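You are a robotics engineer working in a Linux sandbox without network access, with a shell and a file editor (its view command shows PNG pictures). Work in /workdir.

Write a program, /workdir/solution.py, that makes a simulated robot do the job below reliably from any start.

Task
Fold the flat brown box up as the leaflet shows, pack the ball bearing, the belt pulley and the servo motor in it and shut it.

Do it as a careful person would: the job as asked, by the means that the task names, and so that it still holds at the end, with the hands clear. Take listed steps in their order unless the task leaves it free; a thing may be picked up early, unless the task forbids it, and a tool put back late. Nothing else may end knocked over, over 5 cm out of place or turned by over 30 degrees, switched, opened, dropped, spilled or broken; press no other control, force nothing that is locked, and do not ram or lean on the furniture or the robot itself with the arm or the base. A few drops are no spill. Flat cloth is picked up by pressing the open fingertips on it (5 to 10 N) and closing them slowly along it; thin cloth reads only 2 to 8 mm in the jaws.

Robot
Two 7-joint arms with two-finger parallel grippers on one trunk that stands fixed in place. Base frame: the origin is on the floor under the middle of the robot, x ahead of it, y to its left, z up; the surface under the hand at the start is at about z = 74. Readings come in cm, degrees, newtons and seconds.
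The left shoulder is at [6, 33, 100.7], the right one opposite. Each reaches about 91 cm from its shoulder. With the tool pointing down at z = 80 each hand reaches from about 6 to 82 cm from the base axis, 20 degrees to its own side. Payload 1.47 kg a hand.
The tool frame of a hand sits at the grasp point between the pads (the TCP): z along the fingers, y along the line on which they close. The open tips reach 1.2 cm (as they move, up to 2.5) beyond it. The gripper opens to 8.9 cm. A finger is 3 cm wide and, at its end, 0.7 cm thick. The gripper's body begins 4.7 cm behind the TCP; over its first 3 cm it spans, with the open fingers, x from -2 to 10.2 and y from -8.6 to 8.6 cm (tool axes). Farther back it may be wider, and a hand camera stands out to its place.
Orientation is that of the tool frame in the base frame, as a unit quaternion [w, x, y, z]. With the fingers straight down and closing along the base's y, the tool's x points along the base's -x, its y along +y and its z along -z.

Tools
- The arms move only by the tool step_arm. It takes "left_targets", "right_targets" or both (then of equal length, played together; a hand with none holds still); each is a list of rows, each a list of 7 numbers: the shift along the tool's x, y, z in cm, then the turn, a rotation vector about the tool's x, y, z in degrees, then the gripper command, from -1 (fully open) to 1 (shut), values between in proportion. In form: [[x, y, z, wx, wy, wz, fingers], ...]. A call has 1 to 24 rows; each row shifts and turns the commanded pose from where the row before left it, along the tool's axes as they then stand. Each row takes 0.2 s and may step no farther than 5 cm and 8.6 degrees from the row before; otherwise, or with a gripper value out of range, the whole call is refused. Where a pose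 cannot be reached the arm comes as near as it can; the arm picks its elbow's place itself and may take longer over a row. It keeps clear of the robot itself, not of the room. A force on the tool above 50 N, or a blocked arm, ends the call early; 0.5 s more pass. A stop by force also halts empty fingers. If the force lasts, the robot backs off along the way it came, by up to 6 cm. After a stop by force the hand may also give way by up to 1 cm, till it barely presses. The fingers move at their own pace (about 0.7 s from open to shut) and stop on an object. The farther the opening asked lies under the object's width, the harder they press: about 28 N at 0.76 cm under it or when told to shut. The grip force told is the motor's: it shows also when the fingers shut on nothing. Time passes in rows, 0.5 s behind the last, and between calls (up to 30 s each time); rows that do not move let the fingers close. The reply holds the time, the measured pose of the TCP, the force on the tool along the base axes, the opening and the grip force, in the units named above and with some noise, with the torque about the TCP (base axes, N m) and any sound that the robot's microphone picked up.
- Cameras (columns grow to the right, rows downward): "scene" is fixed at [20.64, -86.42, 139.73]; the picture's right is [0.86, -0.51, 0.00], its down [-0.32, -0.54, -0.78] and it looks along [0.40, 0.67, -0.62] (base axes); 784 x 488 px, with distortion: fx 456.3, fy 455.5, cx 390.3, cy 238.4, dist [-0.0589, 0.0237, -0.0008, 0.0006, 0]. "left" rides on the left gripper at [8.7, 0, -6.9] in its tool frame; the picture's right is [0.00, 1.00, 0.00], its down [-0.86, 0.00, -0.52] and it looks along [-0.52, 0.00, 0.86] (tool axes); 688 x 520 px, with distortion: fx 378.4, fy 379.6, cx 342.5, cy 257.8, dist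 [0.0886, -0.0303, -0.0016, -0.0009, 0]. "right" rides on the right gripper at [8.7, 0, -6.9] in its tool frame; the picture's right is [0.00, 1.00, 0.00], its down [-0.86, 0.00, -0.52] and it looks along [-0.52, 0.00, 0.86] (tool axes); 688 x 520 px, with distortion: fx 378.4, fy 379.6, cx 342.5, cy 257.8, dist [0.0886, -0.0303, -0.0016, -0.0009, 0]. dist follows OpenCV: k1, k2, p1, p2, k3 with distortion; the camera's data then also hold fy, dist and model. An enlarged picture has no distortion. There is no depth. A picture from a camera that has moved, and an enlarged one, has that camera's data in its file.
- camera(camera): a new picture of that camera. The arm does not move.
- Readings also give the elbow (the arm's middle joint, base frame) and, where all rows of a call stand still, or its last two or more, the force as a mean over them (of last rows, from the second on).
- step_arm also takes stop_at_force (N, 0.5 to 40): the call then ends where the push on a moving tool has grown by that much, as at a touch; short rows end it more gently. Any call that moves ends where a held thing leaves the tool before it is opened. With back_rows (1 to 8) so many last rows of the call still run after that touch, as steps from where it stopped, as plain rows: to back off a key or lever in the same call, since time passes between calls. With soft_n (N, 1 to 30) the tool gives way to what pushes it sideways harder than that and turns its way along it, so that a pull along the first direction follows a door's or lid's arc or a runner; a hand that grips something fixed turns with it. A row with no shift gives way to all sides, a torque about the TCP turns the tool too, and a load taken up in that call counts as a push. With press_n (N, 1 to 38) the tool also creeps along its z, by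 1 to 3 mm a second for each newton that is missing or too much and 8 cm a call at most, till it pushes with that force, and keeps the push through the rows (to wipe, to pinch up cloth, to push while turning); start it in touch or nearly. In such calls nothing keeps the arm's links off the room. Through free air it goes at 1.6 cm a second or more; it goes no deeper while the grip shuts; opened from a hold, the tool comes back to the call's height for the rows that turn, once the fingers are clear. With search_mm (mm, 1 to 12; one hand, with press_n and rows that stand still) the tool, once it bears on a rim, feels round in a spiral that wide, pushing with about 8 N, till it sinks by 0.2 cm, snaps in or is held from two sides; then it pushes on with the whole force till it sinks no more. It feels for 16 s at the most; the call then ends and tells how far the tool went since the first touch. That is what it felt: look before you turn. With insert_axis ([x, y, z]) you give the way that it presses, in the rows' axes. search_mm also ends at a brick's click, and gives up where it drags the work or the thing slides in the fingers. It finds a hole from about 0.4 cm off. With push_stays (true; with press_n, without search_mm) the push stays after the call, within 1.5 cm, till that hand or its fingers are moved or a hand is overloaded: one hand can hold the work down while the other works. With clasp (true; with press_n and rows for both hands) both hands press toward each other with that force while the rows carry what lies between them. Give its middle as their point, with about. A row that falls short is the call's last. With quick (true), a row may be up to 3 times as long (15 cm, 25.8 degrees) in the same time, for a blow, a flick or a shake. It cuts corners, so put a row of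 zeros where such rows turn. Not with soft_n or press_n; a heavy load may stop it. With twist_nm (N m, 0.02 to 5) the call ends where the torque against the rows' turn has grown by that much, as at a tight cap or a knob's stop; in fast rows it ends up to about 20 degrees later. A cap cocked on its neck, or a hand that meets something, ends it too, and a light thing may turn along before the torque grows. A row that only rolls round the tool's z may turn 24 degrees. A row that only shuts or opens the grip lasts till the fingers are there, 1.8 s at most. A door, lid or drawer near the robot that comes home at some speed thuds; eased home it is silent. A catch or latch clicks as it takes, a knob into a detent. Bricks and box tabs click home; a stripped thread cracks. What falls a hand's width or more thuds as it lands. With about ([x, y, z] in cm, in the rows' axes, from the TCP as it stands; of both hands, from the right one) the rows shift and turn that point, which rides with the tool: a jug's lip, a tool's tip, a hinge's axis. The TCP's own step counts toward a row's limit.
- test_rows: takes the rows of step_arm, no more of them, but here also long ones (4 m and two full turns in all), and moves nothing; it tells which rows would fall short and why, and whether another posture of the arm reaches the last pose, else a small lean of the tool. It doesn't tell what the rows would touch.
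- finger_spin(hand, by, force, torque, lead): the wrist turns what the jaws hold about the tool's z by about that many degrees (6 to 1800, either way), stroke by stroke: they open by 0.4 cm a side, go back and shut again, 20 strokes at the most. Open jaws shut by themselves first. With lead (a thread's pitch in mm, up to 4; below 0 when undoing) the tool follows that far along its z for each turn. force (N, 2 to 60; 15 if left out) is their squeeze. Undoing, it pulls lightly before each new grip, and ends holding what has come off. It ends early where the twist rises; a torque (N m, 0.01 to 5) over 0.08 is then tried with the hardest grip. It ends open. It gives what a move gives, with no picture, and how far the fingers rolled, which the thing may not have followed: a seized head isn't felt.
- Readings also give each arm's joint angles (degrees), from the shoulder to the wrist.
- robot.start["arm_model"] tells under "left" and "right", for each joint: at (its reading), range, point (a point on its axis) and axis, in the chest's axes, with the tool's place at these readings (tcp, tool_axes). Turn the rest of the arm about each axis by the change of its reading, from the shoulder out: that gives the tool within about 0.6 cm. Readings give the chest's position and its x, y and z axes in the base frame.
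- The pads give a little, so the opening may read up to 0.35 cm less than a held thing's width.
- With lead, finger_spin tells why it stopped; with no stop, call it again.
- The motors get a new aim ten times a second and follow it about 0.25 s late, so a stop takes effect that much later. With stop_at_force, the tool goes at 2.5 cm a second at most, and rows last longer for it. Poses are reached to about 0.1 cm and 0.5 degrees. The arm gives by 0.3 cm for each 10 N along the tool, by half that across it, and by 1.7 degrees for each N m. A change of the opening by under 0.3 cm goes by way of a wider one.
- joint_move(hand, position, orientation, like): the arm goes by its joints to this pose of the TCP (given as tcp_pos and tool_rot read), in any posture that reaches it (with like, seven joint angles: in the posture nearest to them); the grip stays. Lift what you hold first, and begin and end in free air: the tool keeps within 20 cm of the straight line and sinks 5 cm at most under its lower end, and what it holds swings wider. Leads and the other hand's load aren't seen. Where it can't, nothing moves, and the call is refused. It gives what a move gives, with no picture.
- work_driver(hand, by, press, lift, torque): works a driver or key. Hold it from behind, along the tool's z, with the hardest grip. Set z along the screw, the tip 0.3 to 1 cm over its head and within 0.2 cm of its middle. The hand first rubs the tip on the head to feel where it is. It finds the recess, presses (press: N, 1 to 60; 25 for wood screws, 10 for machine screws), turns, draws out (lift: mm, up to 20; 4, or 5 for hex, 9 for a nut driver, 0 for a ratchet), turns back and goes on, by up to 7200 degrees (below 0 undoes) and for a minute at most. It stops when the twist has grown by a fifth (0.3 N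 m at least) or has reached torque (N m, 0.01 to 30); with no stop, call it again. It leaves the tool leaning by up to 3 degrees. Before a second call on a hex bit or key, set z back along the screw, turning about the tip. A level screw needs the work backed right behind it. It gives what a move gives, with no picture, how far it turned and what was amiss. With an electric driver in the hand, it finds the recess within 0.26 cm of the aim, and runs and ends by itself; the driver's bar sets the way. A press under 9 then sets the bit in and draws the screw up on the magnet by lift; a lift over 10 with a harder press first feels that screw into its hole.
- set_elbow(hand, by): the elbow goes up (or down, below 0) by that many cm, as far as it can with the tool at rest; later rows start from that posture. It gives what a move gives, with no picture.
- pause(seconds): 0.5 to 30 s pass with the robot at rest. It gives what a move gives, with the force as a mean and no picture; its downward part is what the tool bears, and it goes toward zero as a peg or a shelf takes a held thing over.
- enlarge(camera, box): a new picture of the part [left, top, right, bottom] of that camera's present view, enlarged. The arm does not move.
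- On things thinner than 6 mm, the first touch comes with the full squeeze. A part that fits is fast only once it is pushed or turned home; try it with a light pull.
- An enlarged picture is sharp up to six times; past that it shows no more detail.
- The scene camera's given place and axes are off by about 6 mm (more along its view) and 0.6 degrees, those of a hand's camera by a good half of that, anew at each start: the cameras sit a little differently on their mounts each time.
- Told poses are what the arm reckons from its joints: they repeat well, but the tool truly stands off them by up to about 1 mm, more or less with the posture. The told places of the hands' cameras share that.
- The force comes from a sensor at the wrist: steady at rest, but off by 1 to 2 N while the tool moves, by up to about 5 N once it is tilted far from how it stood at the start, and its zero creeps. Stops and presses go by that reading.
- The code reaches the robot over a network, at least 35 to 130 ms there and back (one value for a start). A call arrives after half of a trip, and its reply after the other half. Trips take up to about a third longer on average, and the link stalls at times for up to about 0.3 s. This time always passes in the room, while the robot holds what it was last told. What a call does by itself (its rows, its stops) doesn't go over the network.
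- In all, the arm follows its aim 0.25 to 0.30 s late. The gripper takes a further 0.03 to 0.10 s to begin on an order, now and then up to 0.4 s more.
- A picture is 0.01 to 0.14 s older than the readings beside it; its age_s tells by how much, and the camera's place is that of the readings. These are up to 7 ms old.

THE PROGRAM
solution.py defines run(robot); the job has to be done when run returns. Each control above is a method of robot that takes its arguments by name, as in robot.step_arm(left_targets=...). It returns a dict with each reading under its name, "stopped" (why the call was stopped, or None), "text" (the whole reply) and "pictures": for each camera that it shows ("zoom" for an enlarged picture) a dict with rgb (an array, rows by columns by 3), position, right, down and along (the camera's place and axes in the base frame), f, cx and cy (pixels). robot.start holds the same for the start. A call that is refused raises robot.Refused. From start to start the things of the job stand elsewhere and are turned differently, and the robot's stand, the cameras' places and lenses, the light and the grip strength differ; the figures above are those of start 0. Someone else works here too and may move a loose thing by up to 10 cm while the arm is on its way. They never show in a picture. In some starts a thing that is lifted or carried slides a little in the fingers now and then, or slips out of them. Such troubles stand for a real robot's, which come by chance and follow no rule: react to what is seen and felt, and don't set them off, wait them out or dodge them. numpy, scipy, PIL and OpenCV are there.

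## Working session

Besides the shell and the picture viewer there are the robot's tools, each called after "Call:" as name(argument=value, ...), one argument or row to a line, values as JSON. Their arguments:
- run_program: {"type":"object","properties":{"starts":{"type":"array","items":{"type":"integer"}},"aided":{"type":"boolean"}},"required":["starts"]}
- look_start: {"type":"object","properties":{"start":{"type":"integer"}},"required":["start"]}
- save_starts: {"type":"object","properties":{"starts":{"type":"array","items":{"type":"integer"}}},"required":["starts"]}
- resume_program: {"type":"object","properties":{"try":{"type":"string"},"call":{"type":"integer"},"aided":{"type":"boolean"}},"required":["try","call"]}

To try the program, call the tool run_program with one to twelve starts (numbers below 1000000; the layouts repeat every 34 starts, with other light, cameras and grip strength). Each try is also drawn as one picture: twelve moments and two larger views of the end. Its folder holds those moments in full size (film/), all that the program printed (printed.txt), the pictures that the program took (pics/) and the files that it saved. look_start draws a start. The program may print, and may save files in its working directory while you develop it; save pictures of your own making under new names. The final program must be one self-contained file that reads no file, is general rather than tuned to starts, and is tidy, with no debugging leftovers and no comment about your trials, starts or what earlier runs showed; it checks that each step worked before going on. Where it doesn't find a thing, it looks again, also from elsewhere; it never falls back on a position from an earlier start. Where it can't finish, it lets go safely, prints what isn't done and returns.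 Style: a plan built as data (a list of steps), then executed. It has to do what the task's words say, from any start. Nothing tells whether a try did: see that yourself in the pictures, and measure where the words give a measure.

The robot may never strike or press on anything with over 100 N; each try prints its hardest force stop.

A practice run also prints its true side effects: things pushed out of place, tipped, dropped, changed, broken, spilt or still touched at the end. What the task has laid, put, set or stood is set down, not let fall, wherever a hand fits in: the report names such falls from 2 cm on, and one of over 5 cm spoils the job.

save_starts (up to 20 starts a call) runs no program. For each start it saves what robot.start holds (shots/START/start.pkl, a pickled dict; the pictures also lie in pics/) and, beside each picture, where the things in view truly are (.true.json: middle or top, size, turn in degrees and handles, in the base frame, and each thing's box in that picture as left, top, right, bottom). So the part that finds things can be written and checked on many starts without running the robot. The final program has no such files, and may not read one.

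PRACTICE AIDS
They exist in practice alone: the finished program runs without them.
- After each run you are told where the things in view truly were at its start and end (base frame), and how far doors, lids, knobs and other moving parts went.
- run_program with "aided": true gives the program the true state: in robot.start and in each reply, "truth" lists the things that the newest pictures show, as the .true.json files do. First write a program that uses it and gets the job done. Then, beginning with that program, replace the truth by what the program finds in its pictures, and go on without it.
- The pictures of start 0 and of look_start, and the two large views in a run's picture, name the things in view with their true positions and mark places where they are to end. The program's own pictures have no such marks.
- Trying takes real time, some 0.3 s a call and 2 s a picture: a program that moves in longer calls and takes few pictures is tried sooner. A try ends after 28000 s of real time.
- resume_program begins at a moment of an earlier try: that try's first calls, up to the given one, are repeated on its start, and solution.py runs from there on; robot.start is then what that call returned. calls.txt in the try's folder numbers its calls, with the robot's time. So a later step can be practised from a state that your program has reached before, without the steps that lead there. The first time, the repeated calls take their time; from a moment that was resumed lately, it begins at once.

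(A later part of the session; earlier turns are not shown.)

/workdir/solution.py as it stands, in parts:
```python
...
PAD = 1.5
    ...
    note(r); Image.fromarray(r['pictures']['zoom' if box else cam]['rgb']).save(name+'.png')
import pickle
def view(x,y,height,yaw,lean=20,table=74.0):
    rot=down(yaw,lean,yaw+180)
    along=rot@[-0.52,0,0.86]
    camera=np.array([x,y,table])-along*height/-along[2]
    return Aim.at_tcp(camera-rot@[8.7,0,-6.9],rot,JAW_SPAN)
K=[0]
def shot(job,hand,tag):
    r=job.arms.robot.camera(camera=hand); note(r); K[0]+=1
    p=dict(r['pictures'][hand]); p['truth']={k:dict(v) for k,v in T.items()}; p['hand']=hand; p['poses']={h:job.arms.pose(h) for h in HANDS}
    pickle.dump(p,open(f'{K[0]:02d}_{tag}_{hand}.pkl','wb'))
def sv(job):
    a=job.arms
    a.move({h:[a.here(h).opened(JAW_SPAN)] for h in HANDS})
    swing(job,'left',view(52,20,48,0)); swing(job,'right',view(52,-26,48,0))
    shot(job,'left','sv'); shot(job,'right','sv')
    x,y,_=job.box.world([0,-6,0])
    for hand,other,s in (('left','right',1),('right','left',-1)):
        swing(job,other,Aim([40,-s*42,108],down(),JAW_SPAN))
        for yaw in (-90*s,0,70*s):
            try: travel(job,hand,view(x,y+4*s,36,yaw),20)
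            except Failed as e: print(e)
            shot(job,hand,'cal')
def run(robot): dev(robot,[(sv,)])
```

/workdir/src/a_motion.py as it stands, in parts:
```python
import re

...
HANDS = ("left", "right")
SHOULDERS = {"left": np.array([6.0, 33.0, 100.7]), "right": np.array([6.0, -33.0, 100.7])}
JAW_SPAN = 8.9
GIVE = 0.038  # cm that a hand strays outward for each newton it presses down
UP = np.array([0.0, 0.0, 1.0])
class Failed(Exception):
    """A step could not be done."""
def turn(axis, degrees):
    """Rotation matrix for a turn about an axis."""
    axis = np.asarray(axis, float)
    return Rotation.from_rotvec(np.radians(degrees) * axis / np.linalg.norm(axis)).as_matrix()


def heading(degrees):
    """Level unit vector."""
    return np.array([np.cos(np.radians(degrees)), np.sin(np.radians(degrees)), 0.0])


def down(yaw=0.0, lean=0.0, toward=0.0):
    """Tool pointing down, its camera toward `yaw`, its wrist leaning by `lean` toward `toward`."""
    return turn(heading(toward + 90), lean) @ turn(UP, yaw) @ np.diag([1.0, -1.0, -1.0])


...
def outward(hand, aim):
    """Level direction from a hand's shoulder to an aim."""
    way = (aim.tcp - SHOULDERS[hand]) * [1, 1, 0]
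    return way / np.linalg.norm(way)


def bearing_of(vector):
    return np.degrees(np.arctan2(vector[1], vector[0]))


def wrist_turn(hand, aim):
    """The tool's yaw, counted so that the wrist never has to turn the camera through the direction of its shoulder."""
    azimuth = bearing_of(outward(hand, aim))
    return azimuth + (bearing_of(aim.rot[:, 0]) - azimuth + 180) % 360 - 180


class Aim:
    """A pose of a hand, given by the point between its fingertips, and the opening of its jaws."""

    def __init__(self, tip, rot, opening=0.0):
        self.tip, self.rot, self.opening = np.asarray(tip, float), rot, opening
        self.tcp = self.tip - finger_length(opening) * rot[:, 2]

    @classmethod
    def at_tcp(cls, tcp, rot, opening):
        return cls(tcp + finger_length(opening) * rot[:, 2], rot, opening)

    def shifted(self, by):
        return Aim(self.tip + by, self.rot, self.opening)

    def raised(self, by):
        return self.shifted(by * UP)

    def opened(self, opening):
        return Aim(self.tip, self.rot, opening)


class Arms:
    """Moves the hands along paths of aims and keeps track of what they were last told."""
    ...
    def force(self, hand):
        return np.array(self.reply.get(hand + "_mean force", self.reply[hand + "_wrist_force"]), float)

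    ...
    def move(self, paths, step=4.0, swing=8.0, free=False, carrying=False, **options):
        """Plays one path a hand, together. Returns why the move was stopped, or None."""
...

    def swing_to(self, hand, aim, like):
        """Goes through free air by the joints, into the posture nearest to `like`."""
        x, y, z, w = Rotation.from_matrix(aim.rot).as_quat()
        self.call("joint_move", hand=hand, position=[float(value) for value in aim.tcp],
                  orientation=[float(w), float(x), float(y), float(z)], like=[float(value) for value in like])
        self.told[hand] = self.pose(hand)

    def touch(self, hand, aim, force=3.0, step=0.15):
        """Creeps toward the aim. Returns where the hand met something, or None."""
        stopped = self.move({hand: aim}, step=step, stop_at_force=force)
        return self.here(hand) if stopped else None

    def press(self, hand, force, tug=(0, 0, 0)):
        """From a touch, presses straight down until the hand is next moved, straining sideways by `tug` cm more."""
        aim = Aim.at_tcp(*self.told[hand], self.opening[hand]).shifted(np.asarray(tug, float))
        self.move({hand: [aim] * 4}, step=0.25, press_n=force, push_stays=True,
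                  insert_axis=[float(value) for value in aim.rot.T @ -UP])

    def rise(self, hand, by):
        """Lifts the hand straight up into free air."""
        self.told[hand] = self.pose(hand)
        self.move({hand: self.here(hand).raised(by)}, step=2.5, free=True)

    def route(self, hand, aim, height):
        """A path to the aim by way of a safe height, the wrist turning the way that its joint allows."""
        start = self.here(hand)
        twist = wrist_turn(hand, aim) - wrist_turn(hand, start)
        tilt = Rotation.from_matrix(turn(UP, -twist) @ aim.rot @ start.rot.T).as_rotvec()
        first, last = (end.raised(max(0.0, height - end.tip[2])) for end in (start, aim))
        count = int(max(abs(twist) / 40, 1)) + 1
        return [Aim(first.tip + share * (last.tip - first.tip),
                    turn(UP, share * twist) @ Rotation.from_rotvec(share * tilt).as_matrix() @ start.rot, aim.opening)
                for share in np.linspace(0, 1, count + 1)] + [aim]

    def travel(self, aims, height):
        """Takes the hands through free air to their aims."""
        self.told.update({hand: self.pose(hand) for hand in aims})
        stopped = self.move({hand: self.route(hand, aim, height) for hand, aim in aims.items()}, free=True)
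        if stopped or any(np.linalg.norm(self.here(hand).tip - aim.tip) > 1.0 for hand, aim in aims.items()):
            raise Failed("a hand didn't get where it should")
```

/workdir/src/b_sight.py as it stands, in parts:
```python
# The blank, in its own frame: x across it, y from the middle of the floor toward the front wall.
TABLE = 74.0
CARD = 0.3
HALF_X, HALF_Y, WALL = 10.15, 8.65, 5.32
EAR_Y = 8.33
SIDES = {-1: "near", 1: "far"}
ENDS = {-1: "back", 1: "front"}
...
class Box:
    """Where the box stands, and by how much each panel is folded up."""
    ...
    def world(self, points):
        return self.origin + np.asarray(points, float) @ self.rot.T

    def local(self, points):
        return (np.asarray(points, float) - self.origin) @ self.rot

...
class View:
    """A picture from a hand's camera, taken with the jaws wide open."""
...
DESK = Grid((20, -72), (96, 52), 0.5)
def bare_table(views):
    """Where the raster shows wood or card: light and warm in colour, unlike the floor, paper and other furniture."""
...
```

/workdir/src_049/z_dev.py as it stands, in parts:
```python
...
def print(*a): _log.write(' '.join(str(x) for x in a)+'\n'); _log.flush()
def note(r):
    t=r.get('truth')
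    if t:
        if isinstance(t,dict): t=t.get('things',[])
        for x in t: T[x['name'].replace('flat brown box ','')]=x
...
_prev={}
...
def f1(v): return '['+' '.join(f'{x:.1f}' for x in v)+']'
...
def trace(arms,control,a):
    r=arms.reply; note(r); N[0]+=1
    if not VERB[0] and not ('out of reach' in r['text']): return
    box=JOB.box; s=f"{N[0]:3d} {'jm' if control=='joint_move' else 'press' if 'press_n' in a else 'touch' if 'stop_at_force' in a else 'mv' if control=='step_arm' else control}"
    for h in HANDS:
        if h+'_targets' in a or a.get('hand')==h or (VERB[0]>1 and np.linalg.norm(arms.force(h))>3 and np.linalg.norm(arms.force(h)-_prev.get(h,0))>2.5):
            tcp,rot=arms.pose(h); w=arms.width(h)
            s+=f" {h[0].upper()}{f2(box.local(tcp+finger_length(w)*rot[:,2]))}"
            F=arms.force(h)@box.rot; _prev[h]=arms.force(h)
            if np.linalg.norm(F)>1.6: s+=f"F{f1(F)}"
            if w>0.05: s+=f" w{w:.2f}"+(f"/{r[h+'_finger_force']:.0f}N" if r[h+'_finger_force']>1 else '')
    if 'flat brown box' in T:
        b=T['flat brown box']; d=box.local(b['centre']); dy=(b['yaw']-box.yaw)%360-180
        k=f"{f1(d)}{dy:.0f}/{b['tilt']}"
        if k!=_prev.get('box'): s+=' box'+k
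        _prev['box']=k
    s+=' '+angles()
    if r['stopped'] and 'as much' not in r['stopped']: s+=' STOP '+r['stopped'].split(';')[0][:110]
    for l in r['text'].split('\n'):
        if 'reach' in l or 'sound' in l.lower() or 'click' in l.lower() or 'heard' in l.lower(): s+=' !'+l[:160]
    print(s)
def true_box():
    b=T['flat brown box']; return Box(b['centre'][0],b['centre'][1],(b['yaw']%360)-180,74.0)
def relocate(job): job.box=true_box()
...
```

View /workdir/v/a.png

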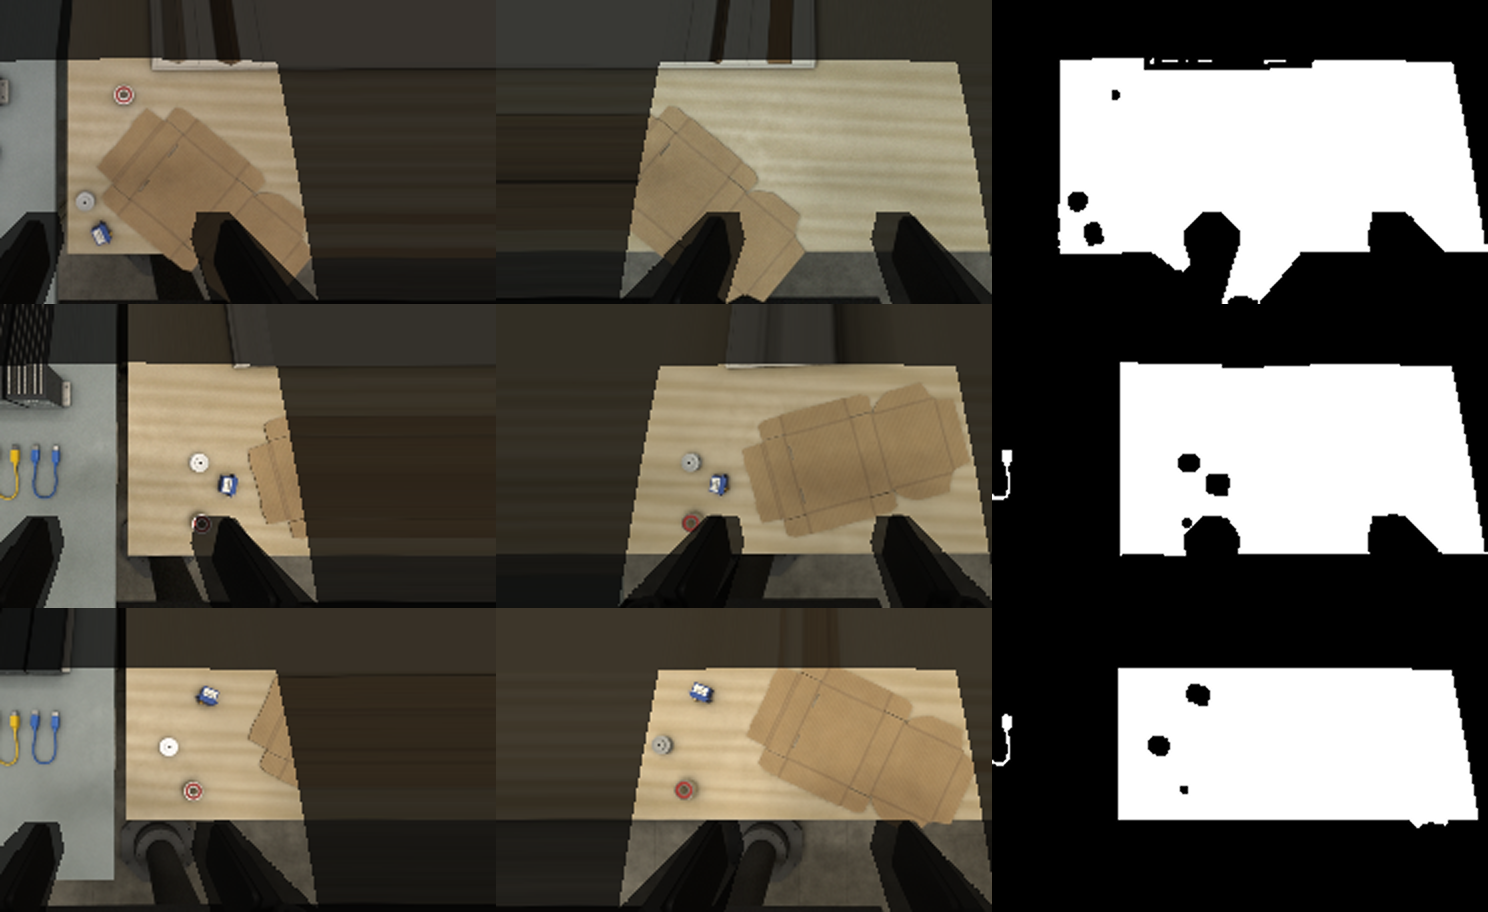

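```bash
cd /workdir; python - <<'E'
import re
s=open('src/a_motion.py').read()
a=s.index('    def route(self'); 
s=s[:a]+'''    def route(self, hand, aim, height):
        """A path at a safe height to above the aim, the wrist turning the way that its joint allows."""
        start = self.here(hand)
        twist = wrist_turn(hand, aim) - wrist_turn(hand, start)
        tilt = Rotation.from_matrix(turn(UP, -twist) @ aim.rot @ start.rot.T).as_rotvec()
        first, last = (end.raised(max(0.0, TABLE + height - end.tip[2])) for end in (start, aim))
        count = int(max(abs(twist) / 40, 1)) + 1
        return [Aim(first.tip + share * (last.tip - first.tip),
                    turn(UP, share * twist) @ Rotation.from_rotvec(share * tilt).as_matrix() @ start.rot, aim.opening)
                for share in np.linspace(0, 1, count + 1)]

    def travel(self, hand, aim, height=10, carrying=False):
        """Takes the hand through free air to above its aim, and then carefully down."""
        self.told[hand] = self.pose(hand)
        path = self.route(hand, aim, height)
        stopped = self.move({hand: path}, free=True, carrying=carrying)
        if not stopped and path[-1].tip[2] > aim.tip[2] + 0.01:
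            stopped = self.move({hand: aim}, step=2.0, free=True, carrying=carrying, stop_at_force=8)
        if stopped or np.linalg.norm(self.here(hand).tip - aim.tip) > 1.0:
            raise Failed(f"the {hand} hand didn't get where it should ({stopped})")
'''
s=s.replace('JAW_SPAN = 8.9\n','TABLE = 74.0\nJAW_SPAN = 8.9\nPAD = 1.5  # half a finger\'s width\nREACH = 69.0  # level distance from a shoulder at which the wrist still moves freely\n')
s=s.replace('''class Aim:''','''def in_reach(hand, aim):
    wrist = aim.tip - 27 * aim.rot[:, 2]
    return np.linalg.norm((wrist - SHOULDERS[hand])[:2]) <= REACH


class Aim:''')
s=s.replace('''    def swing_to(self, hand, aim, like):
        """Goes through free air by the joints, into the posture nearest to `like`."""
''','''    def swing_to(self, hand, aim):
        """Goes through free air by the joints, into a posture with the elbow up."""
        side, azimuth = 1 if hand == "left" else -1, bearing_of(outward(hand, aim))
        like = [-side * azimuth, 10, 0, 110, 0, 60, side * (wrist_turn(hand, aim) - azimuth)]
''')
open('src/a_motion.py','w').write(s)
s=open('src/b_sight.py').read().replace('TABLE = 74.0\n','')
open('src/b_sight.py','w').write(s)
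E
cat > src/c_fold.py <<'E'


def between(keys, counts):
    """Rows of numbers that run evenly from each key to the next."""
    keys = np.array(keys, float)
    return [first + share * (last - first) for first, last, count in zip(keys, keys[1:], counts)
            for share in np.linspace(0, 1, count + 1)[1:]]


def land(job, hand, point, rot, height=10):
    """Sets the shut fingers down on the card."""
    aim = job.box.aim([*point, CARD], rot)
    job.arms.travel(hand, aim.raised(1.0), height)
    touched = job.arms.touch(hand, aim.raised(-0.9))
    if touched is None:
        raise Failed("the card isn't under the fingers")
    return touched


def hold(job, hand, point, rot, force, pull=(0, 0, 0), height=10):
    """Holds the card down, straining by `pull` against what the other hand is about to do."""
    touched = land(job, hand, point, rot, height)
    job.arms.press(hand, force, job.box.rot @ pull - GIVE * force * outward(hand, touched))


def let_go(job, hand, opening=3.0):
    aim = job.arms.here(hand).opened(opening)
    job.arms.move({hand: [aim] * 3 + [aim.raised(9)]}, step=2.5, free=True)


HOLD_FOR_SIDE = {-1: (1.0, 2.5), 1: (-1.5, 2.5)}
LEAN_FOR_SIDE = down(20, 20, 110)


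def blank_in_reach(job):
    """Whether both hands can work at the near side without the arms crossing."""
    return job.box.origin[1] < -3 and in_reach("left", job.box.aim([*HOLD_FOR_SIDE[-1], 0], LEAN_FOR_SIDE))


def drag_blank(job):
    """Draws the flat blank toward the work place with one fingertip, which slips over it by about two fifths of the way."""
    box = job.box
    way = job.place.origin - box.origin
    way *= min(1.0, 12 / np.linalg.norm(way)) / 0.6
    hand = "right" if way[1] > 0 else "left"
    start = np.array([0, -7, 0]) - 0.2 * way @ box.rot
    azimuth = bearing_of(box.world(start) - SHOULDERS[hand]) - box.yaw
    touched = land(job, hand, start[:2], down(azimuth, 15, azimuth + 180))
    job.arms.press(hand, 8)
    job.arms.move({hand: touched.shifted(way)}, step=0.9, press_n=8, insert_axis=[float(v) for v in touched.rot.T @ -UP])
    job.arms.rise(hand, 10)
    job.box = Box(*(box.origin + 0.6 * way)[:2], box.yaw, box.folds)


def stands_at(box, place):
    return np.linalg.norm(box.origin - place.origin) < 2.0 and abs(box.yaw - place.yaw) < 5


def on_the_way(box, place):
    """Poses in short steps from where the box stands to a place."""
    count = int(max(np.linalg.norm(place.origin - box.origin), abs(place.yaw - box.yaw) / 2)) + 2
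    return [Box(*row, box.folds) for row in np.linspace([*box.origin[:2], box.yaw], [*place.origin[:2], place.yaw], count)]


def carry_box(job, side, place):
    """Takes a raised side between the jaws and slides the box by it."""
    lean = turn([0, 1, 0], side * np.clip(77 - job.box.folds[f"{SIDES[side]} side"], 0, 15))
    poses = on_the_way(job.box, place)
    path = [pose.aim([side * HALF_X, 0, CARD / 2] + lean @ [0, -3, WALL - 2.0], lean @ down(-90)) for pose in poses]
    job.arms.travel("right", path[0].opened(5), job.headroom)
    job.arms.move({"right": path[:1] * 4})
    if not 0.1 < job.arms.width("right") < 0.8:
        raise Failed("the side isn't between the jaws")
    job.arms.move({"right": path})
    job.box = poses[-1]
    let_go(job, "right", 4)


class Crease:
    """A crease that lies on the table, with the panel beyond it, as met by the narrow side of the shut fingers."""

    def __init__(self, box, hinge, outward, length, yaw=None):
        self.box, self.hinge, self.out, self.length = box, np.array([*hinge, 0.0]), heading(outward), length
        self.along, self.rot = heading(outward + 90), down(outward if yaw is None else yaw)

    def aim(self, out, height, along=0.0):
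        return self.box.aim(self.hinge + (out + PAD) * self.out + along * self.along + height * UP, self.rot)

    def out_of(self, aim):
        return (self.box.local(aim.tip) - self.hinge) @ self.out - PAD

    def on_panel(self, angle, overlap, along=0.0):
        """The fingers against the outside of the panel, reaching `overlap` down from its edge."""
        c, s = np.cos(np.radians(angle)), np.sin(np.radians(angle))
        if angle <= 90:
            return self.aim(self.length * c + CARD / 2 * s, max(0.2, CARD / 2 * (1 - c) + self.length * s - overlap), along)
        return self.aim((self.length - overlap) * c + CARD / 2 * s, CARD / 2 * (1 - c) + (self.length - overlap) * s, along)


def lift_edge(job, hand, crease, push, top, release=True):
    """Pushes on the edge of a flat panel and carries it up by friction. Returns whether it came along."""
    arms, edge = job.arms, crease.length
    out = job.box.rot @ crease.out
    arms.travel(hand, crease.aim(edge + 0.8, 0.6), 3)
    touched = arms.touch(hand, crease.aim(edge + 0.8, -0.4))
    table = touched.tip[2] - TABLE if touched else 0.05
    arms.move({hand: [crease.aim(edge + 0.8, table + 0.3), crease.aim(edge + 0.8, table + 0.1)]})
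    touched = arms.touch(hand, crease.aim(edge - 0.8, table + 0.1), force=4, step=0.1)
    if touched is None:
        raise Failed("the edge of the card isn't there")
    crease.hinge += (crease.out_of(touched) - edge) * crease.out
    sunk = table - 0.1 - 0.02 * push * out @ outward(hand, touched)
    bite = push / 25
    arms.move({hand: [crease.aim(edge, sunk)] + [crease.aim(edge - bite, sunk)] * 3})
    bite += np.clip((push - arms.force(hand) @ out) / 15, 0, 0.8)
    arms.move({hand: [crease.aim(edge - bite, sunk)] * 3})
    for first in range(0, top, 12):
        angles = np.radians(first + np.array([4, 8, 12, 12, 12]))
        arms.move({hand: [crease.aim((edge - bite) * np.cos(a), sunk + (edge - bite) * np.sin(a)) for a in angles]})
        felt = arms.force(hand) @ (out * np.cos(angles[-1]) + UP * np.sin(angles[-1]))
        if felt < 2.5:
            break
        bite += np.clip((push - felt) / 20, -0.3, 0.3)
    if release:
        high = arms.here(hand).tip[2] - TABLE
        arms.move({hand: [crease.aim(edge + 1.1, high), crease.aim(edge + 1.1, 0.3)]}, step=1.0, free=True)
    return felt >= 2.5


def sweep(job, hand, crease, peak, slide=0.0):
    """Pushes a lifted panel over to `peak` degrees, sliding along it away from the other hand, and lets it come back."""
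    out = job.box.rot @ crease.out
    path = [crease.on_panel(a, np.interp(a, [10, 60], [0.7, 1.2]), np.interp(a, [60, 120], [0, slide]))
            .shifted(-np.interp(a, [35, 75], [0.7, 0]) * out) for a in np.linspace(10, peak, 22)]
    job.arms.move({hand: path[:1] + path + path[-1:]})
    back = [crease.on_panel(a, 1.2, slide) for a in np.arange(min(peak, 180) - 13, 60, -15)]
    job.arms.move({hand: back + [back[-1].raised(7)]}, free=True)


def fold_side(job, side):
    arms, box = job.arms, job.box
    way = 0 if side > 0 else 180
    azimuth = bearing_of(box.world([side * 16, 0, 0]) - SHOULDERS["right"]) - box.yaw
    yaw = azimuth + np.clip((way - azimuth + 180) % 360 - 180, -160, 160)
    crease = Crease(box, [side * HALF_X, 0], way, WALL, yaw)
    arms.travel("right", crease.aim(WALL + 0.8, 3))
    hold(job, "left", HOLD_FOR_SIDE[side], LEAN_FOR_SIDE, 24, 0.65 * crease.out)
    if not lift_edge(job, "right", crease, 16, 48):
        raise Failed("the side didn't come up")
    sweep(job, "right", crease, 153, -side * 5)
    arms.rise("left", 10)


def fold_ear(job, hand, side, end):
    """Takes an ear by its top edge and rolls it round its crease, far enough for it to spring back to square."""
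    arms, box = job.arms, job.box
    lean = turn([0, 1, 0], 5 * side)
    foot = np.array([side * HALF_X, end * EAR_Y, CARD / 2])

    def at(angle, opening=0.0, height=WALL - 1.7):
        roll = lean @ turn(UP, side * end * angle)
        return box.aim(foot + roll @ [0, end * 4.2, height], roll @ down(-90 * side * end), opening)

    arms.travel(hand, at(0, 5))
    arms.move({hand: [at(0)] * 4})
    arms.move({hand: [at(angle) for angle in np.linspace(0, 152, 20)] + [at(152)] * 2})
    arms.move({hand: [at(angle) for angle in np.linspace(152, 82, 10)] + [at(82, 2)] * 3 + [at(82, 2, 12)]}, step=2.5, free=True)


def fold_ears(job):
    job.arms.travel("right", job.box.aim([5, -14, 12], down(0)))
    hold(job, "left", [-3, 12.5], down(20, 25, 110), 10)
    for side, end in ((1, 1), (1, -1), (-1, -1)):
        fold_ear(job, "right", side, end)
    hold(job, "right", [2, -5], down(0, 25, -90), 10)
    job.arms.rise("left", 10)
    fold_ear(job, "left", -1, 1)
    job.arms.rise("right", 12)


def lift_front(job):
    arms, box = job.arms, job.box
    arms.travel("left", box.aim([0, 21, 10], down(90)))
    hold(job, "right", [0, -3], down(0, 28, -90), 20, [0, 0.3, 0])
    if not lift_edge(job, "left", Crease(box, [0, HALF_Y + WALL], 90, 5.74), 10.5, 60):
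        raise Failed("the front didn't come up")
    arms.rise("right", 11)


def roll_front(job):
    """One finger rolls the front wall over the ears while the other keeps the near side upright, then backs the wall."""
    arms, box = job.arms, job.box

    def at(x, y, z, opening, lean, yaw):
        rot = down(yaw, lean, yaw + 90)
        return box.aim([x, y + PAD * np.sin(np.radians(yaw)), z] - rot[:, 1] * opening / 2, rot, opening)

    def astride(lean, opening=0.0, height=0.7, y=8.2):
        return box.aim([-5.5, y, height], down(0, lean, 90), opening)

    far_side = box.aim([HALF_X, -2, 2.2], down(-90))
    arms.travel("right", far_side.opened(5).shifted(box.rot @ [0.7, 0, 0]))
    arms.move({"right": [far_side] * 5})
    keys = [(-4.9, 20.5, 0.3, 0, 0, 90), (-4.9, 19.4, 0.6, 0, 0, 90), (-4.9, 18.2, 2.7, 0, 0, 90), (-4.9, 16.0, 5.2, 8.6, 0, 90),
            (-4.9, 12.3, 7.4, 8.6, 20, 90), (-4.9, 7.0, 8.2, 8.6, 28, 90), (-2.5, 7.0, 8.2, 8.6, 28, 90), (-2.4, 5.4, 7.3, 8.6, 25, 90),
            (-2.5, 4.4, 6.3, 8.6, 23, 90), (-2.9, 4.1, 5.0, 8.6, 22, 90), (-5.5, 4.1, 4.8, 8.6, 22, 90), (-5.5, 3.7, 4.8, 8.6, 22, 45),
            (-5.5, 4.3, 4.8, 8.6, 22, 0), (-5.5, 4.3, 4.8, 5.0, 22, 0), (-5.5, 4.8, 3.3, 4.4, 20, 0), (-5.5, 5.3, 1.7, 3.8, 12, 0),
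            (-5.5, 5.7, 0.5, 3.3, 0, 0)]
    arms.travel("left", at(*keys[0]), 6)
    path = [at(*row) for row in between(keys, [2, 3, 5, 5, 6, 3, 3, 3, 4, 3, 6, 6, 6, 2, 3, 3])]
    for first, last in zip([0,24,34,43,49,55,57,60],[24,34,43,49,55,57,60,63]):
        arms.move({"left": path[first:last]})
    arms.move({"left": [astride(0, 2.5, 0.6, 7.7)] * 2 + [astride(0, 1.5, 0.6, 8.0)] * 2 + [astride(0)] * 4})
    for _ in range(3):
        if arms.width("left") < 1.3:
            break
        arms.move({"left": [astride(lean, 0, 0.7 + lean / 30) for lean in (3, 6, 9, 12, 12)]})
        arms.move({"left": [astride(lean) for lean in (8, 4, 0, -4, -4, 0, 0)]})
    arms.move({"left": [astride(0, 3)] * 3 + [astride(0, 3, 7.5)] + [astride(0, 0, 7.5)] * 2}, free=True)
    arms.touch("left", astride(0, 0, 4.5), force=6)
    arms.rise("left", 8)
    let_go(job, "right")


def raise_back(job):
    """Creases the back wall, by tipping the tray up while the lid is held on the table."""
    arms, box = job.arms, job.box
    crease = Crease(box, [0, -HALF_Y], 90, 2 * HALF_Y + CARD / 2)
    arms.travel("left", crease.aim(crease.length + 0.8, 8))
    hold(job, "right", [0, -27], down(0, 30, -90), 20, [0, 0.3, 0])
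    lift_edge(job, "left", crease, 7, 24, False)
    path = [crease.on_panel(a, np.interp(a, [24, 50], [0.3, 1.2])).shifted(box.rot @ [0, np.interp(a, [24, 50], [-0.3, 0]), 0])
            for a in np.linspace(26, 88, 16)]
    arms.move({"left": path[:4]})
    arms.move({"left": path[4:8]})
    arms.move({"left": path[8:]})
    arms.move({"left": [crease.on_panel(a, 1.2) for a in np.linspace(85, 15, 13)]})


def crease_lid(job):
    arms, box = job.arms, job.box
    raise_back(job)
    hold(job, "left", [0, -18.5], down(20, 30, 115), 22, height=16)
    arms.rise("right", 8)
    pull = np.zeros(3)
    for crease, push, peak, slide in ((Crease(box, [9.68, -21.5], 0, 4.42), 14, 185, -4.5),
                                      (Crease(box, [0, -30.24], -90, 4.46), 16, 115, 0),
                                      (Crease(box, [-9.68, -21.5], 180, 4.42), 14, 185, 4.5)):
        if slide > 0:
            arms.travel("right", box.aim([-15, -35, 10], down(-135)))
        arms.travel("right", crease.aim(crease.length + 0.8, 3))
        arms.press("left", 22, box.rot @ (0.5 * crease.out - pull))
        pull = 0.5 * crease.out
        if not lift_edge(job, "right", crease, push, 48):
            raise Failed("a wing or the flap didn't come up")
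        sweep(job, "right", crease, peak, slide)
    arms.travel("right", box.aim([-15, -40, 18], down(-135)))
    arms.press("left", 22, box.rot @ -pull)
    arms.move({"left": arms.here("left").raised(10)}, step=0.8, free=True)


def shut_lid(job):
    arms, box = job.arms, job.box
    hinge = np.array([0, -HALF_Y, 5.46])

    def on_lid(back, lid, reach):
        swung = turn([1, 0, 0], -back - lid)
        point = [0, -HALF_Y, CARD / 2] + turn([1, 0, 0], -back) @ [0, -5.31, 0] + swung @ [0, -reach, -CARD / 2]
        rot = down(-90, 35, -90)
        side = 1 if back + lid < 145 else -1
        return box.aim(point + side * PAD * (rot[:, 0] - swung[:, 1]), rot)

    def at_flap(slope):
        edge = hinge + turn([1, 0, 0], 26) @ [0, 16.28, 0] + turn([1, 0, 0], -slope) @ [0, 4.5, 0]
        return box.aim([0, edge[1] + 0.15 + PAD, max(6.0, edge[2] - 2.0)], down(90))

    stop = box.aim([0, 8.9, 5.7], down(90, 20, 90))
    arms.travel("left", stop.raised(0.8))
    arms.touch("left", stop.raised(-0.6))
    arms.press("left", 8, -GIVE * 8 * outward("left", stop))
    arms.travel("right", on_lid(14, 0, 12.7).shifted(box.rot @ [0, -6, 0]), 18)
    keys = [(14, 0, 12.7), (90, 0, 12.7), (90, 20, 12), (90, 48, 7), (90, 52, 7)]
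    arms.move({"right": [on_lid(*row) for row in keys[:1] + between(keys, [14, 5, 8, 1])]})
    arms.rise("left", 3)
    arms.move({"left": box.aim([0, 14.5, 8.5], down(90))})
    arms.move({"right": [on_lid(90, lid, 7) for lid in np.linspace(52, 64, 5)]})
    arms.move({"left": [at_flap(slope) for slope in np.linspace(15, 76, 12)]})
    arms.move({"right": [on_lid(90, lid, 7) for lid in np.linspace(64, 76, 4)]})
    arms.move({"right": [on_lid(90, lid, 7) for lid in np.linspace(76, 86, 4)]})
    arms.move({"left": [box.aim([0, 10.5, 6.6], down(90)), box.aim([0, 10.5, 11], down(90))]})
    arms.rise("right", 10)
    arms.travel("right", box.aim([0, -22, 16], down(-90)))
    arms.move({"left": [box.aim([0, 5.5, 11], down(90))]})
    arms.touch("left", box.aim([0, 5.5, 5.3], down(90)), force=12, step=0.4)
    arms.rise("left", 8)
E
cat > src/d_pack.py <<'E'


PACKING = {"ball bearing": (-5.6, 1.0), "belt pulley": (0.0, -1.2), "servo motor": (5.6, 1.0)}  # places in the tray
TIP_CLEARANCE = 0.45


def distance_from(box, points, half_width, back, front):
    """How far points are from a rectangle that goes with the box."""
    x, y, _ = np.moveaxis(box.local(points), -1, 0)
    return np.hypot(np.maximum(abs(x) - half_width, 0), np.maximum(np.maximum(back - y, y - front), 0))


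def in_the_way(job, points):
    """Whether a part lying there would be met by the box or the hands, or be too far off to take from straight above."""
    room = distance_from(job.place, points, 15.5, -35, 24)
    for pose in on_the_way(job.box, job.place):
        room = np.minimum(room, np.minimum(distance_from(pose, points, 15.5, -35, 14.4), distance_from(pose, points, 10, 0, 20)) + 0.7)
    return (room < 4.5) | (np.linalg.norm((points - SHOULDERS["left"])[..., :2], axis=-1) > REACH)


def free_spot(job, name):
    """The nearest patch of bare table that is out of the way."""
    edge_room = cv2.distanceTransform(np.uint8(job.bare), cv2.DIST_L2, 5) * DESK.cell
    way_room = cv2.distanceTransform(np.uint8(~in_the_way(job, DESK.points)), cv2.DIST_L2, 5) * DESK.cell
    part_room = np.min([np.linalg.norm(DESK.points - part.at, axis=-1) for other, part in job.parts.items() if other != name], 0)
    room = np.minimum(np.minimum(edge_room - 3.5, 1.5 * way_room - 0.7), part_room - 7.0)
    spot, _ = DESK.peak(np.minimum(room, 2.5) - 0.04 * np.linalg.norm(DESK.points - job.parts[name].at, axis=-1) - 9 * (room <= 0))
    if room.max() <= 0:
        raise Failed(f"there is no free spot for the {name}")
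    return spot


def choose_grasp(job, name):
    """The grasp that is in reach with the least lean and leaves the fingers room: its yaw, its lean and the width that it meets."""
    part, choices = job.parts[name], []
    azimuth = bearing_of(part.at - SHOULDERS["left"])
    if part.lengthwise is None:
        grasps = [(azimuth + offset, WIDTHS[name]) for offset in range(-90, 91, 15)]
    else:
        grasps = [(azimuth + (part.lengthwise + offset - azimuth + 90) % 180 - 90, width)
                  for offset, width in ((0, WIDTHS[name]), (90, SERVO_LENGTH))]
    for yaw, width in grasps:
        fingers = part.at + np.outer([-1, 1], heading(yaw + 90)) * (width / 2 + 2.0)
        room = min(np.linalg.norm(fingers - other.at, axis=1).min() for other in job.parts.values() if other is not part)
        for lean in range(0, 41, 5):
            if in_reach("left", Aim(part.at, down(yaw, lean, yaw + 180))):
                cost = 3 * max(0, 5.5 - room) + lean / 20 + abs(yaw - azimuth) / 120 + 1.5 * (width - WIDTHS[name])
                choices.append((cost, yaw, lean, width))
                break
    if not choices:
        raise Failed(f"the {name} is out of reach")
    return min(choices)[1:]


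def grasp_aim(at, yaw, lean, width):
    """The left hand shut on a part that rests at a point."""
    slant = np.sin(np.radians(lean))
    return Aim(at + 1.8 * slant * heading(yaw) + (TIP_CLEARANCE + PAD * slant) * UP, down(yaw, lean, yaw + 180), width)


def with_jaws(aim, opening):
    return Aim.at_tcp(aim.tcp, aim.rot, opening)


def move_part(job, name, spot, yaw=None, height=3.5):
    """Picks a part up, carries it over at a height and sets it down gently."""
    arms = job.arms
    first_yaw, lean, width = choose_grasp(job, name)
    grasp = grasp_aim(job.parts[name].at, first_yaw, lean, width)
    arms.travel("left", with_jaws(grasp, min(JAW_SPAN, width + 2.8)))
    arms.move({"left": [with_jaws(grasp, 0)] * 5})
    width_met = arms.width("left")
    if abs(width_met - width) > 0.9:
        raise Failed(f"the {name} isn't between the jaws")
    job.carried = name
    goal = with_jaws(grasp_aim(spot, first_yaw if yaw is None else yaw, lean, width), 0)
    arms.travel("left", goal.raised(2.0), height + TIP_CLEARANCE, carrying=True)
    if arms.width("left") < width_met - 1.2:
        raise Failed(f"the {name} slipped out")
    set_down(job, goal.raised(-0.8))
    job.parts[name] = job.parts[name]._replace(at=spot * [1, 1, 0] + TABLE * UP)


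def set_down(job, lowest):
    """Lowers the held part till it bears on something, and lets go."""
    arms = job.arms
    arms.move({"left": lowest}, step=0.2, stop_at_force=3, carrying=True)
    rest = with_jaws(arms.here("left"), arms.width("left") + 1.5)
    arms.move({"left": [rest] * 3 + [rest.raised(9)]}, step=2.0, free=True)
    job.carried = None


def strays(job):
    return [name for name, part in job.parts.items() if in_the_way(job, part.at)]


def make_room(job):
    for name in strays(job):
        find_part(job, name)
        move_part(job, name, free_spot(job, name))


def packed(job, name):
    x, y, _ = job.box.local(job.parts[name].at)
    return abs(x) < 7.0 and abs(y) < 5.5


def pack(job, name):
    find_part(job, name)
    if choose_grasp(job, name)[1] > 0:
        move_part(job, name, free_spot(job, name))
        find_part(job, name)
    move_part(job, name, job.box.world([*PACKING[name], CARD]), job.box.yaw, 7.2)
E
cat > src/e_plan.py <<'E'


class Job:
    """What the program knows of the work."""

    def __init__(self, robot):
        self.arms = Arms(robot)
        self.mounts = {hand: np.zeros(6) for hand in HANDS}
        self.box = self.place = self.bare = self.carried = None
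        self.parts = {}

    @property
    def headroom(self):
        return 18 if self.box is None or self.box.folds["back wall"] > 8 else 10


def overhead(point, height, yaw=0.0):
    """The hand, jaws open, with its camera looking down at a point of the table from a height."""
    rot = down(yaw, 20, yaw + 180)
    along = rot @ CAMERA_AXIS
    return Aim.at_tcp(np.array([*point[:2], TABLE]) + along * height / along[2] - rot @ CAMERA_PLACE, rot, JAW_SPAN)


def photograph(job, hand):
    return View(job.arms.robot.camera(camera=hand)["pictures"][hand], job.mounts[hand])


def look(job, hand, point, height, yaw=0.0):
    job.arms.travel(hand, overhead(point, height, yaw), job.headroom)
    return photograph(job, hand)


def rest(job, hand):
    job.arms.travel(hand, Aim([44, 26 if hand == "left" else -46, TABLE + 24], down(), JAW_SPAN), job.headroom)


def survey(job):
    arms = job.arms
    arms.move({hand: with_jaws(arms.here(hand), JAW_SPAN) for hand in HANDS})
    views = []
    for hand, point in (("right", (52, -28)), ("left", (52, 22)), ("left", (62, 2))):
        arms.swing_to(hand, overhead(point, 48))
        views.append(photograph(job, hand))
    job.bare = bare_table(views)
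    job.box = find_blank(views)
    job.parts = find_parts(views)
    columns = job.bare[:, job.bare.sum(0) > 40]
    edge = DESK.low[0] + DESK.cell * np.median(columns.argmax(0))
    job.place = Box(max(51.0, edge + 7.5), -16.0, 0.0)
    print("edge", edge, job.box.origin, job.box.yaw)


def inspect(job, panels=()):
    rest(job, "left")
    view = look(job, "right", job.box.world([-3, -5, 0]), 36)
    job.box = refit(view, job.box, panels)


def find_part(job, name):
    view = look(job, "left", job.parts[name].at, 22, bearing_of(job.parts[name].at - SHOULDERS["left"]))
    job.parts.update(find_parts([view]))


def calibrate(job):
    for yaw in (80, -70):
        look(job, "right", job.box.world([0, -3, 0]), 36, yaw)
    job.calibrated = True


def back_off(job):
    """Sets down or lets go what the hands hold, and lifts them clear."""
    arms = job.arms
    arms.told = {hand: arms.pose(hand) for hand in HANDS}
    if job.carried and arms.width("left") > 1.5:
        here = arms.here("left")
        set_down(job, here.raised(TABLE - here.tip[2]))
    job.carried = None
    for hand in sorted(HANDS, key=lambda hand: abs(arms.force(hand)[2])):
        aim = arms.here(hand)
        if arms.opening[hand] < arms.width(hand) - 0.15:
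            aim = with_jaws(aim, min(JAW_SPAN, arms.width(hand) + 2.0))
        arms.move({hand: [aim] * 3 + [aim.raised(max(0.0, TABLE + 20 - aim.tip[2]))]}, step=1.0, free=True)


Step = namedtuple("Step", "what act done panels", defaults=[()])


def folding(what, act, wanted):
    """A step that is done when each of some panels stands within its range of angles."""
    return Step(what, act, lambda job: all(low <= job.box.folds[name] <= high for name, (low, high) in wanted.items()), tuple(wanted))


def lid_place(job):
    return Box(*job.place.world([0, 11, 0])[:2], 0.0)


PLAN = [
    Step("move the parts out of the way", make_room, lambda job: not strays(job)),
    Step("draw the blank within reach", drag_blank, blank_in_reach),
    folding("fold up the near side", partial(fold_side, side=-1), {"near side": (58, 100)}),
    Step("slide the blank to the work place", lambda job: carry_box(job, -1, job.place), lambda job: stands_at(job.box, job.place)),
    Step("calibrate", calibrate, lambda job: hasattr(job, "calibrated")),
    folding("fold up the far side", partial(fold_side, side=1), {"far side": (58, 100)}),
    folding("turn the ears in", fold_ears, {f"{side} {end} ear": (65, 110) for side in SIDES.values() for end in ENDS.values()}),
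    folding("lift the front", lift_front, {"wall top": (12, 120)}),
    folding("roll the front wall over the ears and lock it", roll_front, {"front wall": (80, 100), "wall top": (60, 120), "inner wall": (60, 120)}),
    Step("slide the tray to the left", lambda job: carry_box(job, 1, lid_place(job)), lambda job: stands_at(job.box, lid_place(job))),
    folding("raise the back wall and fold the lid's wings and flap", crease_lid,
            {"back wall": (10, 100), "far wing": (78, 110), "near wing": (78, 110), "flap": (35, 75)}),
    *(Step(f"pack the {name}", partial(pack, name=name), partial(packed, name=name)) for name in PACKING),
    folding("shut the lid", shut_lid, {"back wall": (82, 100), "lid": (84, 100)}),
]
TRIES = 1


def carry_out(job, step):
    for _ in range(TRIES):
        if step.done(job):
            return
        print("==", step.what, job.arms.reply["time"])
        try:
            step.act(job)
        except (Failed, job.arms.robot.Refused) as trouble:
            print(f"{step.what}: {trouble}")
            back_off(job)
        inspect(job, step.panels)
    if not step.done(job):
        raise Failed("it didn't work out")
E
cat >> src/b_sight.py <<'E'


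CAMERA_PLACE, CAMERA_AXIS = np.array([8.7, 0, -6.9]), np.array([-0.52, 0, 0.86])  # in the tool's axes
WIDTHS = {"ball bearing": 4.7, "belt pulley": 4.4, "servo motor": 4.2}
SERVO_LENGTH = 5.4
Part = namedtuple("Part", "at lengthwise")
E
sed -i 's/^import re$/import re\nfrom collections import namedtuple\nfrom functools import partial/' src/a_motion.py
python - <<'E'
s=open('/workdir/src/z_dev.py').read()
a=s.index('def true_box'); 
s=s[:a]+'''import pickle
NAMES={'left side':'far side','right side':'near side','left front ear':'far front ear','right front ear':'near front ear','left back ear':'far back ear','right back ear':'near back ear','front wall':'front wall','wall top':'wall top','inner wall':'inner wall','back wall':'back wall','lid':'lid','left lid wing':'far wing','right lid wing':'near wing','lid flap':'flap'}
def true_box():
    b=T['flat brown box']; return Box(b['centre'][0],b['centre'][1],(b['yaw']%360)-180,{n:T[k]['now'] for k,n in NAMES.items() if k in T})
def true_parts():
    return {n:Part(np.array([*T[n]['centre'][:2],TABLE]),T[n]['yaw'] if 'servo' in n else None) for n in WIDTHS if n in T}
K=[0]
def photograph(job,hand):
    r=job.arms.robot.camera(camera=hand); note(r); K[0]+=1; N[0]+=1
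    p=dict(r['pictures'][hand]); p['truth']={k:dict(v) for k,v in T.items()}; p['hand']=hand; p['step']=STEP[0]
    t=r.get('truth') or []; p['fresh']=[x['name'] for x in (t.get('things',[]) if isinstance(t,dict) else t)]
    pickle.dump(p,open(f'{K[0]:02d}_{STEP[0]}_{hand}.pkl','wb'))
    return View(r['pictures'][hand],job.mounts[hand])
if USE_TRUTH:
    def find_blank(views): return true_box()
    def find_parts(views): return true_parts()
    def refit(view,box,panels): JOB.parts.update(true_parts()); return true_box()
STEP=['sv']
def dev(robot,first=0,last=99,place=None):
    global JOB
    note(robot.start); job=JOB=Job(robot); job.box=true_box() if T else None
    if first==0: survey(job)
    else:
        job.parts=true_parts(); job.place=Box(*place,0.0); job.bare=np.ones(DESK.points.shape[:2],bool); job.calibrated=True
    for i,step in enumerate(PLAN):
        if not first<=i<=last: continue
        STEP[0]=f's{i}'
        try: carry_out(job,step)
        except (Failed,robot.Refused) as e: print('FAILED',i,step.what,e); break
    print('END',angles(True),{n:f1(job.box.local(T[n]['centre'])) for n in WIDTHS if n in T})

def snap(job,cam,name,box=None):
    from PIL import Image
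    r=job.arms.robot.enlarge(camera=cam,box=box) if box else job.arms.robot.camera(camera=cam)
    note(r); Image.fromarray(r['pictures']['zoom' if box else cam]['rgb']).save(name+'.png')
'''
s=s.replace("box=JOB.box; s=","box=JOB.box or Box(0,0,0); s=")
s=s.replace("    s+=' '+angles()\n","""    s+=' '+angles()
    for n in WIDTHS:
        if n in T:
            c=np.array(T[n]['centre'])
            if n in _prev and np.linalg.norm(c-_prev[n])>0.35: s+=f" {n.split()[1]}{f1(c)}/{T[n]['tilt']}"
            if n not in _prev or np.linalg.norm(c-_prev[n])>0.35: _prev[n]=c
""")
open('/workdir/src/z_dev.py','w').write(s)
E
cat > mk.sh <<'E'
#!/bin/bash
# mk.sh USE_TRUTH "dev args" [extra.py]
cd /workdir; (cat src/[a-y]*_*.py; echo "USE_TRUTH=$1"; cat src/z_dev.py) > solution.py; if [ -n "$3" ]; then cat $3 >> solution.py; fi
echo "def run(robot): dev(robot,$2)" >> solution.py; python -c "import solution"; rm -f log.txt
E
./mk.sh 1 ""
```

```text
(no output)
```

Call:
run_program(
  starts=[26],
  aided=true,
)

```text
start 26: the program ran to its end; ended at 71 s after 36 calls; force stops 0; side effects: servo motor was let fall 3 cm into its place; picture: runs/051_start26/film.png
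truly, at the start (base frame, cm): flat brown box middle [63.7, -32.7, 74.1], turned 155.0 degrees; ball bearing middle [50.5, 3.6, 74.9], turned -140.0 degrees; flat brown box inside top [63.7, -32.9, 74.3], turned 155.0 degrees; belt pulley middle [61.3, 9.5, 74.9], turned -146.0 degrees; servo motor middle [73.6, -0.1, 74.9], turned 69.0 degrees; flat brown box right side middle [52.1, -27.3, 74.1], turned to 0.0 degrees (shut 90.0, open 0.0); flat brown box right back ear middle [47.4, -37.5, 74.1], turned to 0.0 degrees (shut 90.0, open 0.0); flat brown box right front ear middle [56.9, -17.1, 74.1], turned to -0.0 degrees (shut 90.0, open 0.0); flat brown box right lid wing middle [43.6, -48.1, 74.1], turned to 0.0 degrees (shut 90.0, open 0.0); flat brown box back wall middle [59.0, -43.0, 74.1], turned to -0.0 degrees (shut 90.0, open 0.0); flat brown box front wall middle [68.5, -22.5, 74.1], turned to -0.0 degrees (shut 90.0, open 0.0); flat brown box lid middle [54.4, -52.8, 74.1], turned to 0.0 degrees (shut 90.0, open 0.0); flat brown box wall top middle [69.8, -19.8, 74.1], turned to -0.0 degrees (shut 90.0, open 0.0); flat brown box inner wall middle [71.1, -17.1, 74.1], turned to -0.0 degrees (shut 90.0, open 0.0); flat brown box left side middle [75.4, -38.2, 74.1], turned to 0.0 degrees (shut 90.0, open 0.0); flat brown box left back ear middle [70.6, -48.3, 74.1], turned to 0.0 degrees (shut 90.0, open 0.0)
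truly, at the end (base frame, cm): flat brown box middle [63.7, -32.7, 74.1], turned 155.0 degrees; ball bearing middle [50.6, 14.5, 74.9], turned -140.0 degrees; flat brown box inside top [63.7, -32.9, 74.3], turned 155.0 degrees; belt pulley middle [67.3, 14.6, 74.9], turned -146.0 degrees; servo motor middle [63.4, 9.7, 74.9], turned -8.0 degrees; flat brown box back wall middle [59.0, -43.0, 74.1], turned to -0.0 degrees (shut 90.0, open 0.0); flat brown box right side middle [52.1, -27.3, 74.1], turned to 0.0 degrees (shut 90.0, open 0.0); flat brown box right back ear middle [47.4, -37.5, 74.1], turned to 0.0 degrees (shut 90.0, open 0.0); flat brown box left side middle [75.4, -38.2, 74.1], turned to 0.0 degrees (shut 90.0, open 0.0); flat brown box front wall middle [68.5, -22.5, 74.1], turned to -0.0 degrees (shut 90.0, open 0.0); flat brown box left back ear middle [70.6, -48.3, 74.1], turned to 0.0 degrees (shut 90.0, open 0.0); flat brown box lid middle [54.4, -52.8, 74.1], turned to 0.0 degrees (shut 90.0, open 0.0); flat brown box wall top middle [69.8, -19.8, 74.1], turned to -0.0 degrees (shut 90.0, open 0.0); flat brown box right front ear middle [56.9, -17.1, 74.1], turned to -0.0 degrees (shut 90.0, open 0.0); flat brown box right lid wing middle [43.6, -48.1, 74.1], turned to 0.0 degrees (shut 90.0, open 0.0); flat brown box left front ear middle [80.1, -28.0, 74.1], turned to -0.0 degrees (shut 90.0, open 0.0)
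truly, parts that move: flat brown box right side turns from 90 (shut) to 0 (open) degrees: 0 at the start, 0 to 0 on the way, 0 at the end; flat brown box right back ear turns from 90 (shut) to 0 (open) degrees: 0 at the start, 0 to 0 on the way, 0 at the end; flat brown box right front ear turns from 90 (shut) to 0 (open) degrees: -0 at the start, -0 to -0 on the way, -0 at the end; flat brown box right lid wing turns from 90 (shut) to 0 (open) degrees: 0 at the start, 0 to 0 on the way, 0 at the end; flat brown box back wall turns from 90 (shut) to 0 (open) degrees: -0 at the start, -0 to -0 on the way, -0 at the end; flat brown box front wall turns from 90 (shut) to 0 (open) degrees: -0 at the start, -0 to -0 on the way, -0 at the end; flat brown box lid turns from 90 (shut) to 0 (open) degrees: 0 at the start, 0 to 0 on the way, 0 at the end; flat brown box wall top turns from 90 (shut) to 0 (open) degrees: -0 at the start, -0 to -0 on the way, -0 at the end
```

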